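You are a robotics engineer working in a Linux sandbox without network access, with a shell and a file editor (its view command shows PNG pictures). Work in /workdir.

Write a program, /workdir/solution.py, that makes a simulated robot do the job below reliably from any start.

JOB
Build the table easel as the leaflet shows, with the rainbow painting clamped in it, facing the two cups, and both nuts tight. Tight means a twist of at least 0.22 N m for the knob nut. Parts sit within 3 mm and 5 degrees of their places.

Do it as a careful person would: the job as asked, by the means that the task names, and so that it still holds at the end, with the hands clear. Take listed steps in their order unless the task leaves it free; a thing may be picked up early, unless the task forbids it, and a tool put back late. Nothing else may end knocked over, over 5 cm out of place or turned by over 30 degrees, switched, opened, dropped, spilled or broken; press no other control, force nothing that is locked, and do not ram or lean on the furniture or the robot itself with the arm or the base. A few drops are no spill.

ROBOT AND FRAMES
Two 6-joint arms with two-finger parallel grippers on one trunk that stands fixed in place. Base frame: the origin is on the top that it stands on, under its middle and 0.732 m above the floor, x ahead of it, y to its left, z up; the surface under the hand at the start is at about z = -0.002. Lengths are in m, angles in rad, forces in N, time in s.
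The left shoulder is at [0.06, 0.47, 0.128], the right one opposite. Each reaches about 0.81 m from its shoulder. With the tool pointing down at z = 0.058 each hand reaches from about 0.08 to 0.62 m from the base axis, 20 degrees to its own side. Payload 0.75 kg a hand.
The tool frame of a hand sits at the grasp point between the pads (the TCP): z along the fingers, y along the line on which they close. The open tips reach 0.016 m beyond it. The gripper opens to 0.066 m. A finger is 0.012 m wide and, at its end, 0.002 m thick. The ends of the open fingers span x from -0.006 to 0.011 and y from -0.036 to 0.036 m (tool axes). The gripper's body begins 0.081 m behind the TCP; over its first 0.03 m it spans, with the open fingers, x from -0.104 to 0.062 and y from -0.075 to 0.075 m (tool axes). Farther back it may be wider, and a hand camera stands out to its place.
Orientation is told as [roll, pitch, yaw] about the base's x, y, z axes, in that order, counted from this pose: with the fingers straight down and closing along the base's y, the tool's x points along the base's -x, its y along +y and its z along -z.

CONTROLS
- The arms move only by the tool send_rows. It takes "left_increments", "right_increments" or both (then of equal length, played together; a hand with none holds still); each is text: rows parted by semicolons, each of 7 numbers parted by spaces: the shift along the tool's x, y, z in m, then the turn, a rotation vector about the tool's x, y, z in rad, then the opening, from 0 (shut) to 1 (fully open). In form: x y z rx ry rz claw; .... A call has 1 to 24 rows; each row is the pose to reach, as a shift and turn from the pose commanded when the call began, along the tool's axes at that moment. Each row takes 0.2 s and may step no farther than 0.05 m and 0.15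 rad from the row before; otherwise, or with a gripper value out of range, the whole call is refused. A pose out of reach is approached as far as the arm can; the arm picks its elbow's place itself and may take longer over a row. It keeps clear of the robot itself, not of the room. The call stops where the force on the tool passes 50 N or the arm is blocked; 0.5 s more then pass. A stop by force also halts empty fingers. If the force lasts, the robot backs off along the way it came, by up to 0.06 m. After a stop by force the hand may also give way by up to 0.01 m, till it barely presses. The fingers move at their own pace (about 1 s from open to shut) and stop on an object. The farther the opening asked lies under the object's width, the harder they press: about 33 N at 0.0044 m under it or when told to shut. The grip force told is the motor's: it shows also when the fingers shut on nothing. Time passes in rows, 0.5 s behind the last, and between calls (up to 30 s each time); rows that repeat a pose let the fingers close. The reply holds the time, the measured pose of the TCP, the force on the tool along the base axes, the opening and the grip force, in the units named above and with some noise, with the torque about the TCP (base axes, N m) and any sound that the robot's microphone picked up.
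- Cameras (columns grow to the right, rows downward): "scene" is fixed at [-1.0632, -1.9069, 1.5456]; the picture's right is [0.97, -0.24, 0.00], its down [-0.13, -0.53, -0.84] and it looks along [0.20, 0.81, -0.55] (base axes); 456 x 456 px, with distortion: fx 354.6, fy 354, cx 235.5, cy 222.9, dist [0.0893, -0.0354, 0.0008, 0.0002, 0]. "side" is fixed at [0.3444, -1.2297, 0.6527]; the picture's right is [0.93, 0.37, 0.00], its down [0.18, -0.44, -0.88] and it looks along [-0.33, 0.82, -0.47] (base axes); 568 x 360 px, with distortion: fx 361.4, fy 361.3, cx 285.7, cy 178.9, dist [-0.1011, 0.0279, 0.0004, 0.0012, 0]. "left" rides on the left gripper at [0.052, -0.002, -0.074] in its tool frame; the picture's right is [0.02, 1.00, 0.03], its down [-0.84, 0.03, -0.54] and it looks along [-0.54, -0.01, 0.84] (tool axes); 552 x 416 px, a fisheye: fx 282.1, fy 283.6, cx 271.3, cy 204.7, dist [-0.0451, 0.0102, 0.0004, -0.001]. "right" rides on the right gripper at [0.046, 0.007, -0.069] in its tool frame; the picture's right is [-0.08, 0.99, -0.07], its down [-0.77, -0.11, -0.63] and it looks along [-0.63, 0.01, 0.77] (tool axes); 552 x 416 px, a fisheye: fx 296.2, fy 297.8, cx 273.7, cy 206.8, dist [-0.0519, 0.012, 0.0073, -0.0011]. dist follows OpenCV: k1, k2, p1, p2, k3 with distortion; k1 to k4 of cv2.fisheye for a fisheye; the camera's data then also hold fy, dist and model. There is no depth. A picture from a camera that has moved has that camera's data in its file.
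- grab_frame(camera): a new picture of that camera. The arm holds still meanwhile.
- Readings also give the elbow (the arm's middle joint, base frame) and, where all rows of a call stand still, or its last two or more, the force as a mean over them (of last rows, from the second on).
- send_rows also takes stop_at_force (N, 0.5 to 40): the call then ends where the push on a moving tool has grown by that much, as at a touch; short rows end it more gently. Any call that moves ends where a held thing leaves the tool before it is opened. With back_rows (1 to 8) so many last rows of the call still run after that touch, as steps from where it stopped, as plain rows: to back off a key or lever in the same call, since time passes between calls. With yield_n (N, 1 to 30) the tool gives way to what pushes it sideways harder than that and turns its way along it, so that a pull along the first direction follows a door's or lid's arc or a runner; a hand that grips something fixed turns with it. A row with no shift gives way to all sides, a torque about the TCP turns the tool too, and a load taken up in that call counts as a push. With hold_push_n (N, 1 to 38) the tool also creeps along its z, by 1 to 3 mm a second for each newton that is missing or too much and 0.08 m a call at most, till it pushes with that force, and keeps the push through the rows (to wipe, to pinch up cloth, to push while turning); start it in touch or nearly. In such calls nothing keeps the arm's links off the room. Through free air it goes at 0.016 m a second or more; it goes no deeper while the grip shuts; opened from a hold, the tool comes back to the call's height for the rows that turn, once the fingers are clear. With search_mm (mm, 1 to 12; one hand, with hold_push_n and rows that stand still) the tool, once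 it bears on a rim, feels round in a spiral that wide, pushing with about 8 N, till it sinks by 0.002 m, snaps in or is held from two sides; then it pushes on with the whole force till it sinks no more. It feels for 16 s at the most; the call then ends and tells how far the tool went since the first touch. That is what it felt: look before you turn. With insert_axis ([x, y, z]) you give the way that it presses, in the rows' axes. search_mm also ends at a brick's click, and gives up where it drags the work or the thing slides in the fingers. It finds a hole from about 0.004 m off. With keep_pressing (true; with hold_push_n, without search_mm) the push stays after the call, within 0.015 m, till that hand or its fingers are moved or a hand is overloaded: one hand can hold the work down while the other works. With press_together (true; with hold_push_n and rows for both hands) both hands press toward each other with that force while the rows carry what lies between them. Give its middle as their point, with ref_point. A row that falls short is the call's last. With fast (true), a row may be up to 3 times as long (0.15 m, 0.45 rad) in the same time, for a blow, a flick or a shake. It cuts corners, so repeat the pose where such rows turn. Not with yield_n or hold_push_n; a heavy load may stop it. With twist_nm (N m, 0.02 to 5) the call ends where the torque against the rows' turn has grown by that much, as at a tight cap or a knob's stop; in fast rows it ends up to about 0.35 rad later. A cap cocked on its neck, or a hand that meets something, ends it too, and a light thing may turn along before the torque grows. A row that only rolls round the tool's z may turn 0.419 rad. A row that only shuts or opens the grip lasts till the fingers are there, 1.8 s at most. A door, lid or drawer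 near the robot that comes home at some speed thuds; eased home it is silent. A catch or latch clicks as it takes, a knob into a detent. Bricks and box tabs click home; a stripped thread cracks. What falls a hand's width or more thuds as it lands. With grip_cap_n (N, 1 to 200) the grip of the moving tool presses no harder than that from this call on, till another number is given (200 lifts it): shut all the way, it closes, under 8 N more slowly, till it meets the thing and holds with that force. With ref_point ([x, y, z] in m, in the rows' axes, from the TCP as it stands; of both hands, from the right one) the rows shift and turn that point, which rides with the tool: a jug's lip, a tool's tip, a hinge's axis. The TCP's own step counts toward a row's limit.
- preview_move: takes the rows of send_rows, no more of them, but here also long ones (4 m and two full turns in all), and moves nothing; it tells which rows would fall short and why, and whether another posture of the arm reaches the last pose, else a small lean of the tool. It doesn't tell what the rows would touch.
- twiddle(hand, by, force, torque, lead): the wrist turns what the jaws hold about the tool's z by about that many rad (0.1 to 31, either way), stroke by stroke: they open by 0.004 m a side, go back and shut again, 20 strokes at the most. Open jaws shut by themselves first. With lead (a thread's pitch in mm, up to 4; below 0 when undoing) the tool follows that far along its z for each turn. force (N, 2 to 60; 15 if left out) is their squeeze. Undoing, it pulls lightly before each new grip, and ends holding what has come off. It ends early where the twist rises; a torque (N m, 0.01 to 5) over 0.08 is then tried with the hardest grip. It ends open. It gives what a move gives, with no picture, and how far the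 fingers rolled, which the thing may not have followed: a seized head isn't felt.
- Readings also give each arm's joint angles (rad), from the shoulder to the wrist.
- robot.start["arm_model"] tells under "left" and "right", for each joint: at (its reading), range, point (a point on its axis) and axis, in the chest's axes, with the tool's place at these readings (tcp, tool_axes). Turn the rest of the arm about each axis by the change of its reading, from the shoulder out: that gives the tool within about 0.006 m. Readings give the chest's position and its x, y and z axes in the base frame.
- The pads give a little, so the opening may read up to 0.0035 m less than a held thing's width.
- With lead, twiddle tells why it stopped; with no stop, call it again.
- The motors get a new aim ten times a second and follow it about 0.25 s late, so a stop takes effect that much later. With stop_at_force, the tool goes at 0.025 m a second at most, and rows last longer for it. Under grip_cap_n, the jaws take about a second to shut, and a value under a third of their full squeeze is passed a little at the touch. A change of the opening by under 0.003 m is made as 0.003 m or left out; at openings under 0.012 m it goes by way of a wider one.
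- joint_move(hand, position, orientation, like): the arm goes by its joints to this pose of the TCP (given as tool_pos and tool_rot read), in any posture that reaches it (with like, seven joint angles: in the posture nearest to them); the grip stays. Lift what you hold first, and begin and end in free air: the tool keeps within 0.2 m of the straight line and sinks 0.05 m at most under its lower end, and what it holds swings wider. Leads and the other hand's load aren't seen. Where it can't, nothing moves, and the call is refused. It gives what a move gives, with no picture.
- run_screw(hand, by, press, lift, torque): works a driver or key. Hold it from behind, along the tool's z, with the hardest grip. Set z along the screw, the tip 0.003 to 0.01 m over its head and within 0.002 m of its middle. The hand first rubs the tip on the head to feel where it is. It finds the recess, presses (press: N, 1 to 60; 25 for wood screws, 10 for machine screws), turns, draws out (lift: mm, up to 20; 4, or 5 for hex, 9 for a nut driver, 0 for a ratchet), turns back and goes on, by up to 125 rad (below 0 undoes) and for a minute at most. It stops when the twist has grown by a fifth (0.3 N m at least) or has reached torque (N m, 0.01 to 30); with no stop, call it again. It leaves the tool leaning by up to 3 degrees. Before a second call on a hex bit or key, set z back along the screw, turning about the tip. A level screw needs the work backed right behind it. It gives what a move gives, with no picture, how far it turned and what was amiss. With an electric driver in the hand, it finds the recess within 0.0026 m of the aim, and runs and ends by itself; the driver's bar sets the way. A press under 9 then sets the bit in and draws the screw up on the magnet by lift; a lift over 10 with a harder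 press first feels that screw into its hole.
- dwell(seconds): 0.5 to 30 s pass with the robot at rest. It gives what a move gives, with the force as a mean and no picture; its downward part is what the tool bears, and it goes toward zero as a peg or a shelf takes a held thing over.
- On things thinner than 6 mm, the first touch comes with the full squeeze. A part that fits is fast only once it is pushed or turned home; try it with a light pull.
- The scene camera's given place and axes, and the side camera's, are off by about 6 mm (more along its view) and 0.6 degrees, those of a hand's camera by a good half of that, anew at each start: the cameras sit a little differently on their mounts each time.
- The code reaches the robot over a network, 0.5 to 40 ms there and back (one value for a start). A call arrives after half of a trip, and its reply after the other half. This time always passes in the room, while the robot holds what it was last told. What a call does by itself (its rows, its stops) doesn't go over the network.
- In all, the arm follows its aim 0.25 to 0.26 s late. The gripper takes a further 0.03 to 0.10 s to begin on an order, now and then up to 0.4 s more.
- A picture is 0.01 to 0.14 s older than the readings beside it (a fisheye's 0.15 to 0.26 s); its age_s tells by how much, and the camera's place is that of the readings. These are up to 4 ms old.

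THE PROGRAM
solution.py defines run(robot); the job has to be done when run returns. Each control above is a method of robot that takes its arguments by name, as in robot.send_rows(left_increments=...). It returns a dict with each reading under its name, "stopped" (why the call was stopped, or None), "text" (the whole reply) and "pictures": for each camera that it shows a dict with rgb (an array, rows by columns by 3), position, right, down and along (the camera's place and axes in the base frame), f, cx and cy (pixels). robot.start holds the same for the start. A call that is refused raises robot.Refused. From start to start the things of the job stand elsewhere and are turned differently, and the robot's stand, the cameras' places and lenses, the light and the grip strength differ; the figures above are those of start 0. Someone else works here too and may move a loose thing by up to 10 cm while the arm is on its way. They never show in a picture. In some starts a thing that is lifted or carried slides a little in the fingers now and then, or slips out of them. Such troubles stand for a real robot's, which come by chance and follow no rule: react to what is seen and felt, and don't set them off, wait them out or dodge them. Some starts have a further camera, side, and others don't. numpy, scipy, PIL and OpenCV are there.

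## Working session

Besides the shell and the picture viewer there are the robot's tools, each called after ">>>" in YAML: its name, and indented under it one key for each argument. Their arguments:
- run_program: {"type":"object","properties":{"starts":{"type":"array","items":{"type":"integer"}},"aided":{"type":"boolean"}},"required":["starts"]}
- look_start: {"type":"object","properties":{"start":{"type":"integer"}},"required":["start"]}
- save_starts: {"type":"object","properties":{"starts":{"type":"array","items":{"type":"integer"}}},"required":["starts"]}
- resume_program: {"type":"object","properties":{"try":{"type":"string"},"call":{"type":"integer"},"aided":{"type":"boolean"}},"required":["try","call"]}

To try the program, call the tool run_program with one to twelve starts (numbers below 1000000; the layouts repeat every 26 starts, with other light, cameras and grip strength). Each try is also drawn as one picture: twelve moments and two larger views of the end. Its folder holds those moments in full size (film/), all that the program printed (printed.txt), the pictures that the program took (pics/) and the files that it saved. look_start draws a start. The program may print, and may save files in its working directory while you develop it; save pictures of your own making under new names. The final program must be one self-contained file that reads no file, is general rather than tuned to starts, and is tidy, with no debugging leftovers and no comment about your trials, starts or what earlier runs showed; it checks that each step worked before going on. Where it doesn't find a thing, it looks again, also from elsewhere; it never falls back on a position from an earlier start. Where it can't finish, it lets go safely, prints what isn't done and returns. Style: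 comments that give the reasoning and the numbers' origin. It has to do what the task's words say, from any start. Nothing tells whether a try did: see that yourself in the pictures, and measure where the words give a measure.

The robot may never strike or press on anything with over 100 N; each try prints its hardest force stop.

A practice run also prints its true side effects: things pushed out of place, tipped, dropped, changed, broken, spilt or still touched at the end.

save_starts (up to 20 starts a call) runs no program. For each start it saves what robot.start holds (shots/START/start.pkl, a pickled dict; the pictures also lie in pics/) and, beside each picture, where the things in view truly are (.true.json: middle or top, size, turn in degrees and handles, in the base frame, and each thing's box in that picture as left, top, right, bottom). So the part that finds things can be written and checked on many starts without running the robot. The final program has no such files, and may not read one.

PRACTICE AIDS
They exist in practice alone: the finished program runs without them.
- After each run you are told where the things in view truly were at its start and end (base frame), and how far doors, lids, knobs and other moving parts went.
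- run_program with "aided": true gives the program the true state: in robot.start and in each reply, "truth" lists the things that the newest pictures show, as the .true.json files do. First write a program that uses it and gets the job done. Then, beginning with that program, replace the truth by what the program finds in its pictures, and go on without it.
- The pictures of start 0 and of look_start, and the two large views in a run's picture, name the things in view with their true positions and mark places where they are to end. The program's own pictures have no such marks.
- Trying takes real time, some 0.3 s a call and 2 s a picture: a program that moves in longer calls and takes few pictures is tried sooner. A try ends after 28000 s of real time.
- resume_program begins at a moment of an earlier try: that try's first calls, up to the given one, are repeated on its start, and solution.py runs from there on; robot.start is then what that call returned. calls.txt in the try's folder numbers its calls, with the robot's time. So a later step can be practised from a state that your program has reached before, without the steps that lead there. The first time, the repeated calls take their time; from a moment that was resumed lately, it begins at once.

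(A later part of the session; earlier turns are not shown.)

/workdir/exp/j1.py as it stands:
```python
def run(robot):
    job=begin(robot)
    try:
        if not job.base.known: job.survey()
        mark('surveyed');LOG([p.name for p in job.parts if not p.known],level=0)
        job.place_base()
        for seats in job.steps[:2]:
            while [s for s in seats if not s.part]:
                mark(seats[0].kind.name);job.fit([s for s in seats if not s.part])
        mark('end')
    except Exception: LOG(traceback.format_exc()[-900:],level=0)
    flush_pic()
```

>>> run_program:
  starts: [9]
  aided: true

```text
start 9: the program ran to its end; ended at 318 s after 181 calls; force stops 0; side effects: none; picture: runs/016_start9/film.png
truly, at the start (base frame, m): easel base middle [0.289, 0.021, 0.012], turned 108.0 degrees; upright middle [0.324, 0.325, 0.019], turned -36.0 degrees; upright middle [0.359, 0.308, 0.019], turned 49.0 degrees; ledge peg middle [0.197, -0.338, 0.009], turned -135.0 degrees; ledge peg middle [0.153, -0.273, 0.009], turned -31.0 degrees; foot rail middle [0.245, 0.292, 0.001], turned -88.0 degrees; ledge middle [0.305, -0.208, 0.01], turned -84.0 degrees; rainbow painting middle [0.446, 0.331, 0.053], turned 97.0 degrees; clamp bar middle [0.455, -0.233, 0.007], turned -99.0 degrees; head rail middle [0.485, -0.417, -0.001], turned -42.0 degrees; steel cup middle [0.339, -0.351, 0.009], turned -36.0 degrees; steel cup middle [0.322, -0.551, 0.009], turned -60.0 degrees; knob nut middle [0.059, 0.313, 0.0], turned -24.0 degrees; knob nut middle [0.08, 0.213, 0.0], turned 28.0 degrees; leaflet middle [0.615, -0.01, 0.132], turned -85.0 degrees; top block middle [0.333, -0.614, 0.003], turned -74.0 degrees
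truly, at the end (base frame, m): easel base middle [0.252, -0.002, 0.012], turned 91.0 degrees; upright middle [0.23, 0.061, 0.128], turned -89.0 degrees; upright middle [0.231, -0.065, 0.128], turned -89.0 degrees; ledge peg middle [0.197, -0.338, 0.009], turned -135.0 degrees; ledge peg middle [0.153, -0.273, 0.009], turned -31.0 degrees; foot rail middle [0.245, 0.292, 0.001], turned -88.0 degrees; ledge middle [0.305, -0.208, 0.01], turned -84.0 degrees; rainbow painting middle [0.446, 0.331, 0.053], turned 97.0 degrees; clamp bar middle [0.455, -0.233, 0.007], turned -99.0 degrees; head rail middle [0.485, -0.417, -0.001], turned -42.0 degrees; steel cup middle [0.339, -0.351, 0.009], turned -36.0 degrees; steel cup middle [0.322, -0.551, 0.009], turned -60.0 degrees; knob nut middle [0.059, 0.313, 0.0], turned -24.0 degrees; knob nut middle [0.08, 0.213, 0.0], turned 28.0 degrees; upright board middle [0.345, 0.323, 0.001], turned -82.0 degrees; slotted block middle [0.446, 0.331, 0.003], turned -83.0 degrees
[]
Traceback (most recent call last):
  File "solution.py", line 2084, in run
    mark(seats[0].kind.name);job.fit([s for s in seats if not s.part])
                             ~~~~~~~^^^^^^^^^^^^^^^^^^^^^^^^^^^^^^^^^^
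  File "solution.py", line 2013, in fit
    arm, seat = self.fetch(seats)
                ~~~~~~~~~~^^^^^^^
  File "solution.py", line 1872, in fetch
    self.take(self.arms[a], part, grasp)
    ~~~~~~~~~^^^^^^^^^^^^^^^^^^^^^^^^^^^
  File "solution.py", line 1817, in take
    raise Trouble(f"the fingers didn't close on the {part.name}")
<run_path>.Trouble: the fingers didn't close on the foot rail
```

```bash
cd /workdir && wc -l src/*.py tools/*.py exp/j1.py && ls runs
```

```text
   132 src/a_geom.py
    79 src/b_kin.py
   141 src/c_solids.py
    62 src/d_parts.py
   201 src/e_belief.py
   335 src/f_vision.py
   209 src/g_find.py
   150 src/h_arm.py
   122 src/i_space.py
   202 src/j_plan.py
   146 src/k_look.py
   144 src/l_hand.py
    95 src/m_job.py
    10 tools/build.py
    35 tools/dev.py
     4 tools/ed.py
    53 tools/hooks.py
    10 tools/sheet.py
    27 tools/truth.py
     5 tools/view.py
    12 exp/j1.py
  2174 total
003_start4
004_start4
006_start4
007_start0
007_start1
007_start10
007_start11
007_start2
007_start3
007_start4
007_start5
007_start6
007_start7
007_start8
007_start9
008_start4
009_start4
010_start4
011_start4
012_start4
013_start4
014_start4
015_start5
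015_start7
016_start9
```

```bash
cd /workdir && cat src/a_*.py src/b_*.py src/c_*.py src/d_*.py
```

```text
import itertools
import math

import cv2
import numpy as np
from scipy import ndimage
from scipy.sparse.csgraph import dijkstra
from scipy.spatial import ConvexHull
from scipy.spatial.distance import cdist
from scipy.spatial.transform import Rotation

# ----------------------------------------------------------------------------
# Poses (4 x 4 matrices)
# ----------------------------------------------------------------------------

X, Y, Z = np.eye(3)
MM = 1e-3
DEG = math.pi / 180


def unit(v):
    v = np.asarray(v, float)
    return v / np.maximum(np.linalg.norm(v, axis=-1, keepdims=True), 1e-12)


def norm(v):
    return float(np.linalg.norm(v))


def rot(vector):
    return cv2.Rodrigues(np.asarray(vector, float))[0]


def rots(vectors):
    return Rotation.from_rotvec(vectors).as_matrix()


def rotvec(R):
    return Rotation.from_matrix(R[:3, :3]).as_rotvec()


def pose(R=None, p=None):
    T = np.eye(4)
    if R is not None:
        T[:3, :3] = R
    if p is not None:
        T[:3, 3] = p
    return T


def shift(x=0.0, y=0.0, z=0.0):
    return pose(p=(x, y, z))


def turn(vector):
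    return pose(rot(vector))


def inv(T):
    return pose(T[:3, :3].T, -T[:3, :3].T @ T[:3, 3])


def apply(T, points):
    return np.asarray(points, float) @ T[:3, :3].T + T[:3, 3]


def moved(T, by):
    """T shifted along the base axes."""
    return pose(T[:3, :3], T[:3, 3] + by)


def gap(A, B):
    """Shift and turn (base axes) that lead from A to B."""
    return np.r_[B[:3, 3] - A[:3, 3], rotvec(B[:3, :3] @ A[:3, :3].T)]


def nudged(T, step):
    """T after a shift and a turn about its own origin, both in base axes."""
    return pose(rot(step[3:]) @ T[:3, :3], T[:3, 3] + step[:3])


def between(A, B, t):
    return nudged(A, gap(A, B) * t)


def wrap(angle):
    return (angle + math.pi) % (2 * math.pi) - math.pi


def heading(v):
    return math.atan2(v[1], v[0])


def frame(z, x):
    """Rotation with this z axis, and its x axis as near to x as can be."""
    z = unit(z)
    y = unit(np.cross(z, x))
    return np.column_stack([np.cross(y, z), y, z])


def twists(T):
    """6 x 6: small shifts and turns along T's own axes, as twists about the origin."""
    R = T[:3, :3]
    return np.block([[R, np.cross(T[:3, 3], R.T).T], [0 * R, R]])


def spread(mm, degrees, at=np.eye(4)):
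    """Covariance of a pose that is this unsure along and about the axes of a frame."""
    J = twists(at) * np.r_[np.ones(3) * mm * MM, np.ones(3) * degrees * DEG]
    return J @ J.T


def seek(cost, guesses, scatter, random):
    """Random search for the least cost: keep the best guesses, scatter ever more closely about them."""
    for share in np.geomspace(1, 0.1, 8):
        best = guesses[np.argsort(cost(guesses))[:60]]
        guesses = np.vstack([best, np.repeat(best, 25, 0) + share * random.normal(0, scatter, (25 * len(best), len(scatter)))])
    return guesses[cost(guesses).argmin()]


TOOL_DOWN = np.diag([-1.0, 1.0, -1.0])   # the pose that roll, pitch and yaw count from


def from_rpy(rpy):
    return Rotation.from_euler("xyz", rpy).as_matrix() @ TOOL_DOWN


def to_rpy(T):
    R = T[:3, :3] @ TOOL_DOWN
    yaw = math.atan2(R[1, 0], R[0, 0])
    R = rot(-yaw * Z) @ R
    return [math.atan2(-R[1, 2], R[1, 1]), math.atan2(-R[2, 0], R[0, 0]), yaw]


# ----------------------------------------------------------------------------
# Kinematics
# ----------------------------------------------------------------------------

class Kinematics:
    """Closed-form model of one arm, measured off robot.start["arm_model"].

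    Angles q are the six true joints, all counted as on the right arm (the left
    is its mirror image): waist, shoulder, elbow, forearm roll, wrist pitch, roll.
    """

    JOINTS = [0, 1, 3, 4, 5, 6]          # the third of the seven readings is rigid

    def __init__(self, model, chest):
        point, axis = np.array(model["point"]), np.array(model["axis"])
        mirror = np.sign(axis[0, 2])
        self.sign = np.array([mirror, 1, 1, mirror, 1, mirror])
        self.shoulder = point[1] + chest
        upper, fore = point[3] - point[1], point[5] - point[3]
        self.upper, self.fore = norm(upper), norm(fore)
        self.hand = norm(model["tcp"] - point[5])
        self.low, self.high = np.array(model["range"])[self.JOINTS].T
        q = self.from_reading(model["at"])
        out = np.array([math.cos(q[0]), math.sin(q[0]), 0])
        self.bend = math.atan2(upper @ out, upper[2]) - q[1]    # the upper arm is cranked

    def from_reading(self, angles):
        return np.array(angles)[self.JOINTS] * self.sign

    def to_reading(self, q):
        return np.insert(q * self.sign, 2, 0.0).tolist()

    def chain(self, q):
        """Tool pose, elbow, wrist and the six axes, for one posture or a stack of them."""
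        def about(axis, angle):
            return rots(np.multiply.outer(angle, axis))

        q = np.asarray(q).T
        waist = about(Z, q[0])
        elbow = self.shoulder + waist @ about(Y, q[1] + self.bend) @ Z * self.upper
        fore = waist @ about(Y, q[1] + q[2])
        wrist = elbow + fore @ Z * self.fore
        rolled = fore @ about(Z, q[3])
        R = rolled @ about(Y, q[4]) @ about(Z, q[5])
        T = np.zeros(R.shape[:-2] + (4, 4))
        T[..., :3, :3], T[..., :3, 3], T[..., 3, 3] = R, wrist + R @ Z * self.hand, 1
        return T, elbow, wrist, [waist @ Z, waist @ Y, waist @ Y, fore @ Z, rolled @ Y, R @ Z]

    def forward(self, q):
        return self.chain(q)[0]

    def joint_twists(self, q):
        """6 x 6: what a small turn of each joint does, as a twist about the origin."""
        _, elbow, wrist, axes = self.chain(q)
        points = [self.shoulder, self.shoulder, elbow, wrist, wrist, wrist]
        return np.c_[np.cross(points, axes), axes].T

    def solve(self, T):
        """Joint angles (elbow up, wrist bent forward) for one pose or a stack of them, and the margin
        in rad to the nearest limit; the margin is below zero out of reach."""
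        R = T[..., :3, :3]
        w = T[..., :3, 3] - self.hand * R[..., 2] - self.shoulder
        waist = np.arctan2(w[..., 1], w[..., 0])
        out = np.hypot(w[..., 0], w[..., 1])
        cosine = (out ** 2 + w[..., 2] ** 2 - self.upper ** 2 - self.fore ** 2) / (2 * self.upper * self.fore)
        fold = np.arccos(np.clip(cosine, -1, 1))
        lean = np.arctan2(out, w[..., 2]) - np.arctan2(self.fore * np.sin(fold), self.upper + self.fore * np.cos(fold))
        cw, sw, cf, sf = np.cos(waist), np.sin(waist), np.cos(lean + fold), np.sin(lean + fold)
        fore = np.stack([np.stack([cw * cf, sw * cf, -sf], -1), np.stack([-sw, cw, 0 * sw], -1),
                         np.stack([cw * sf, sw * sf, cf], -1)], -2)
        W = fore @ R
        q = np.stack([waist, lean - self.bend, fold + self.bend, np.arctan2(W[..., 1, 2], W[..., 0, 2]),
                      np.arccos(np.clip(W[..., 2, 2], -1, 1)), np.arctan2(W[..., 2, 1], -W[..., 2, 0])], -1)
        margin = np.minimum(q - self.low, self.high - q).min(-1)
        # With the arm or the wrist nearly straight, small moves need large joint turns: limits too.
        margin = np.minimum(margin, (q[..., 4] - 0.15) / 2)
        return q, np.minimum(margin, np.where(cosine < 1, (fold - 0.15) / 2, 0.925 - cosine))


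# ----------------------------------------------------------------------------
# Shapes: convex solids less convex holes
# ----------------------------------------------------------------------------

NOTHING, WOOD, BROWN, RED, BLACK, STEEL, YELLOW, BLUE, PALE = range(9)


class Solid:
    """The convex hull of corners given in mm."""

    def __init__(self, corners, stuff=NOTHING):
        self.corners = np.array(corners, float) * MM
        self.planes = np.unique(ConvexHull(self.corners).equations.round(7) + 0.0, axis=0)
        self.low, self.high = self.corners.min(0), self.corners.max(0)
        self.stuff = stuff

    def distance(self, points):
        """Below zero inside; outside, a lower bound of the true distance."""
        beyond = np.linalg.norm(points - np.clip(points, self.low, self.high), axis=-1)
        planar = (points @ self.planes[:, :3].T + self.planes[:, 3]).max(-1)
        return np.where(beyond > 0, np.maximum(beyond, planar), planar)

    def edges(self):
        """Both ends and both face normals of each edge."""
        on = abs(self.corners @ self.planes[:, :3].T + self.planes[:, 3]) < 1e-6
        for i, j in zip(*np.nonzero(np.triu(on.T.astype(int) @ on == 2, 1))):
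            yield *self.corners[on[:, i] & on[:, j]], self.planes[[i, j], :3]


def box(x, y, z, stuff=NOTHING):
    """Each side is a range, or a half width about zero."""
    return Solid(list(itertools.product(*[(-s, s) if np.isscalar(s) else s for s in (x, y, z)])), stuff)


def rod(centre, rings, stuff=NOTHING, axis=2, sides=20):
    """A turned shape: rings of (place along the axis, radius) about centre."""
    a = np.arange(sides) * 2 * math.pi / sides
    grow = 2 / (1 + math.cos(math.pi / sides))      # the polygon straddles the circle
    points = np.vstack([np.c_[grow * r * np.cos(a), grow * r * np.sin(a), 0 * a + h] for h, r in rings])
    return Solid(np.roll(points, axis + 1, 1) + centre, stuff)


class Shape:
    def __init__(self, solids, holes=(), step=2 * MM):
        self.solids, self.holes = list(solids), list(holes)
        self.corners = np.vstack([s.corners for s in solids])
        self.low, self.high = self.corners.min(0), self.corners.max(0)
        self.middle, self.radius = (self.low + self.high) / 2, norm(self.high - self.low) / 2
        self.stuffs = np.array([s.stuff for s in solids])
        self._sample_edges(step)
        rim = np.vstack([self.corners, self.points])
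        self.sparse = rim[np.unique((rim // (10 * MM)), axis=0, return_index=True)[1]]

    def distance(self, points):
        """Distance to the solids, holes ignored."""
        return np.min([s.distance(points) for s in self.solids], 0)

    def holds(self, points):
        inside = self.distance(points) < 0
        for hole in self.holes:
            inside &= hole.distance(points) > 0
        return inside

    def _sample_edges(self, step):
        """Points on the convex edges: where just one of the four quarters round an edge is filled."""
        points, along, faces = [], [], []
        for solid in self.solids + self.holes:
            for a, b, normals in solid.edges():
                n = max(1, round(norm(b - a) / step))
                points.append(a + np.outer((np.arange(n) + 0.5) / n, b - a))
                along.append(np.tile(unit(b - a), (n, 1)))
                faces.append(np.tile(normals, (n, 1, 1)))
        points, along, faces = np.vstack(points), np.vstack(along), np.vstack(faces)
        signs = np.array([[1, 1], [1, -1], [-1, 1], [-1, -1]])
        ways = np.linalg.pinv(faces)
        filled = np.array([self.holds(points + 0.05 * MM * unit(ways @ s)) for s in signs])
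        keep = filled.sum(0) == 1
        self.points, self.along = points[keep], along[keep]
        self.faces = (-faces * signs[filled.argmax(0)][:, :, None])[keep]

    def cast(self, origin, rays):
        """First hit of each ray: distance, stuff, face normal, and whether it is a hole's wall."""
        def span(solid):
            speed = rays @ solid.planes[:, :3].T
            at = -(solid.planes[:, :3] @ origin + solid.planes[:, 3]) / np.where(speed == 0, 1e-12, speed)
            enter, leave = np.where(speed < 0, at, -np.inf), np.where(speed < 0, np.inf, at)
            return enter.max(1), leave.min(1), solid.planes[enter.argmax(1), :3], -solid.planes[leave.argmin(1), :3]

        n = len(rays)
        depth, stuff, normal, sunk = np.full(n, np.inf), np.zeros(n, int), np.zeros((n, 3)), np.zeros(n, bool)
        holes = [span(hole) for hole in self.holes]
        for solid in self.solids:
            enter, leave, face, _ = span(solid)
            wall = np.zeros(n, bool)
            for first, last, _, inner in holes:
                through = (first - 1e-5 < enter) & (enter < last) & (first < last)
                enter, face[through] = np.where(through, last, enter), inner[through]
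                wall |= through
            hit = (enter < leave - 1e-5) & (enter > 0) & (enter < depth)
            depth[hit], stuff[hit], normal[hit], sunk[hit] = enter[hit], solid.stuff, face[hit], wall[hit]
        return depth, stuff, normal, sunk


class Body:
    """A shape at a pose and size."""

    def __init__(self, shape, T, size=1.0):
        self.shape, self.T, self.size = shape, T, size

    def world(self, points):
        return apply(self.T, np.asarray(points) * self.size)

    def local(self, points):
        return (points - self.T[:3, 3]) @ self.T[:3, :3] / self.size

    @property
    def middle(self):
        return self.world(self.shape.middle)

    def distance(self, points):
        return self.shape.distance(self.local(points)) * self.size


def cast(bodies, origin, rays):
    """Shape.cast over several bodies; also tells which body was hit (-1: none)."""
    n = len(rays)
    depth, stuff, normal = np.full(n, np.inf), np.zeros(n, int), np.zeros((n, 3))
    sunk, which = np.zeros(n, bool), np.full(n, -1)
    for i, body in enumerate(bodies):
        start, ways = body.local(origin), rays @ body.T[:3, :3] + 1e-12
        a, b = (body.shape.low - start) / ways, (body.shape.high - start) / ways
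        near = np.flatnonzero(np.maximum(np.minimum(a, b).max(1), 0) <= np.maximum(a, b).min(1))
        if len(near):
            d, s, f, w = body.shape.cast(start, ways[near])
            first = d * body.size < depth[near]
            k = near[first]
            depth[k], stuff[k], sunk[k], which[k] = d[first] * body.size, s[first], w[first], i
            normal[k] = f[first] @ body.T[:3, :3].T
    return depth, stuff, normal, sunk, which


# ----------------------------------------------------------------------------
# The kit and the gripper. Sizes in mm, measured in close-up pictures; the whole
# kit is scaled by one factor that is estimated along with everything else.
# Easel axes: x along the rails, the cups toward -y, z up.
# ----------------------------------------------------------------------------

POSTS = (-62, 62)          # the uprights' places along every rail
BEAM_TOP, SOCKET_FLOOR = 36, 6
SHOULDER, STUD_TIP, PEG_HOLE = 225, 254, 69      # along an upright, from its foot
RECESSES, RECESS_FLOOR, TRAY_TOP = ((-40, -78), (40, -78)), 6, 14


def slots(half_x, half_y, z):
    return [box((x - half_x, x + half_x), half_y, z) for x in POSTS]


def tapered(rings, stuff):
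    """A bar along z through rings of (z, half width in x, half width in y)."""
    return Solid([(a * x, b * y, z) for z, x, y in rings for a in (-1, 1) for b in (-1, 1)], stuff)


BASE = Shape([box(100, 30, (0, BEAM_TOP), WOOD), box(78.5, (-108, -30), (0, TRAY_TOP), WOOD),
              box((-100, -78.5), (-112, 70), (0, 20), WOOD), box((78.5, 100), (-112, 70), (0, 20), WOOD)],
             slots(10.4, 7.4, (SOCKET_FLOOR, BEAM_TOP))
             + [rod((x, y, 0), [(RECESS_FLOOR, 19), (TRAY_TOP, 19)], sides=32) for x, y in RECESSES])
UPRIGHT = Shape([tapered([(0, 8, 5), (2, 10, 7), (SHOULDER - 5, 10, 7), (SHOULDER, 7, 4.5)], WOOD),
                 rod(0, [(SHOULDER, 2.9), (STUD_TIP - 3, 2.9), (STUD_TIP, 0.8)], STEEL)],
                [rod((0, 0, PEG_HOLE), [(-10, 3), (10, 3)], axis=0)])
FOOT_RAIL = Shape([box(84, 16, 8, BROWN)], slots(10.9, 7.9, 8))
PEG = Shape([rod(0, [(-24, 8), (0, 8)], BROWN), rod(0, [(0, 2.4), (17, 2.4), (19, 1.3)], YELLOW)])
LEDGE = Shape([box(84, (-11, 14), (0, 32), WOOD), box(84, (-40, -11), (0, 14), WOOD),
               box(84, (-40, -29), (14, 21), WOOD)], slots(10.5, 7.5, (0, 32)))
PAINTING = Shape([box(63.5, 7.8, 51, BLACK), box(63.5, (7.8, 8), 51, PALE), box(63.5, (-8, -7.8), (34, 51), BLACK)]
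                 + [box(x, (-8, -7.8), (-51, 34), hue)
                    for x, hue in (((-63.5, -21), YELLOW), ((-21, 25), RED), ((25, 63.5), BLUE))])
CLAMP_BAR = Shape([box(84, (-40, 14), (0, 12), RED), box(48, (-40, -32), (-10, 0), RED)], slots(11, 8, (0, 12)))
HEAD_RAIL = Shape([box(80, 13, 6, WOOD)], [rod((x, 0, 0), [(-6, 4.3), (6, 4.3)]) for x in POSTS])
NUT = Shape([rod(0, [(-7, 15.1), (7, 15.1)], BLACK, sides=36)], [rod(0, [(-7, 3.2), (7, 3.2)])])
CUP = Shape([rod(0, [(0, 18), (30, 18)], STEEL, sides=36)], [rod(0, [(2, 16.8), (30, 16.8)], sides=36)])

# The leaflet leans back by 30 degrees from its front edge and shows drawings in four columns and three rows.
LEAFLET = Shape([Solid([(x, y, z) for x in (-212, 212) for y, z in ((0, 0), (152, 268), (162, 268), (196, 0))], PALE)])
DRAWING_COLUMNS, DRAWING_HEIGHTS = np.array([-150, -50, 50, 150]) * MM, np.array([42, 116, 181]) * MM

# A finger as rings of (z, x from, x to, y from, y to) in tool axes, y counted from its pad.
FINGER = np.array([(16, -1, 10.5, -0.5, 2), (-20, -14.5, 17, 3, 18), (-45, -24, 28, 5, 28),
                   (-73, -30, 24, 7, 31)]) * MM
FINGER_EDGES = np.array([[(10, 0, 15.3), (-0.5, 0, 15.3)], [(-0.5, 0, 15.3), (-26.2, 7.1, -55)],
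                         [(19.6, 21.5, -34), (10, -0.3, 15.3)]]) * MM    # its outline as its camera sees it
PAD = np.array([4, 0, 9]) * MM       # the fingers toe in, so they touch near their tips

# The same and the rest of the hand as balls (x, y, z, radius), for keeping clear of things.
FINGER_BALLS = np.array([(0.5, 1.3, 14.5, 1.5), (8.5, 1.3, 14.5, 1.5), (-1, 3, 9, 2.6), (8.5, 3, 9, 2.6),
                         (-3, 5, 2, 4), (8, 5, 2, 4), (-6, 8, -8, 6), (8.5, 8, -8, 6), (-9, 11, -20, 8.5),
                         (9, 11, -20, 8.5), (-13, 15, -36, 11.5), (12, 15, -36, 11.5),
                         (-13, 19, -56, 14), (13, 19, -56, 14)]) * MM
HAND_BALLS = np.array([(x, y, -86, 16) for x in (-9, 9) for y in np.linspace(-64, 64, 8)]
                      + [(0, 0, -116, 26), (0, 0, -150, 32), (0, 0, -188, 37), (-34, 0, -100, 16),
                         (-42, 0, -124, 18), (-68, 0, -122, 20), (32, 0, -85, 7)]
                      + [(x, y, z, 15) for x, z in ((-76, -116), (-98, -109), (-102, -127)) for y in (-11, 11)]) * MM
```

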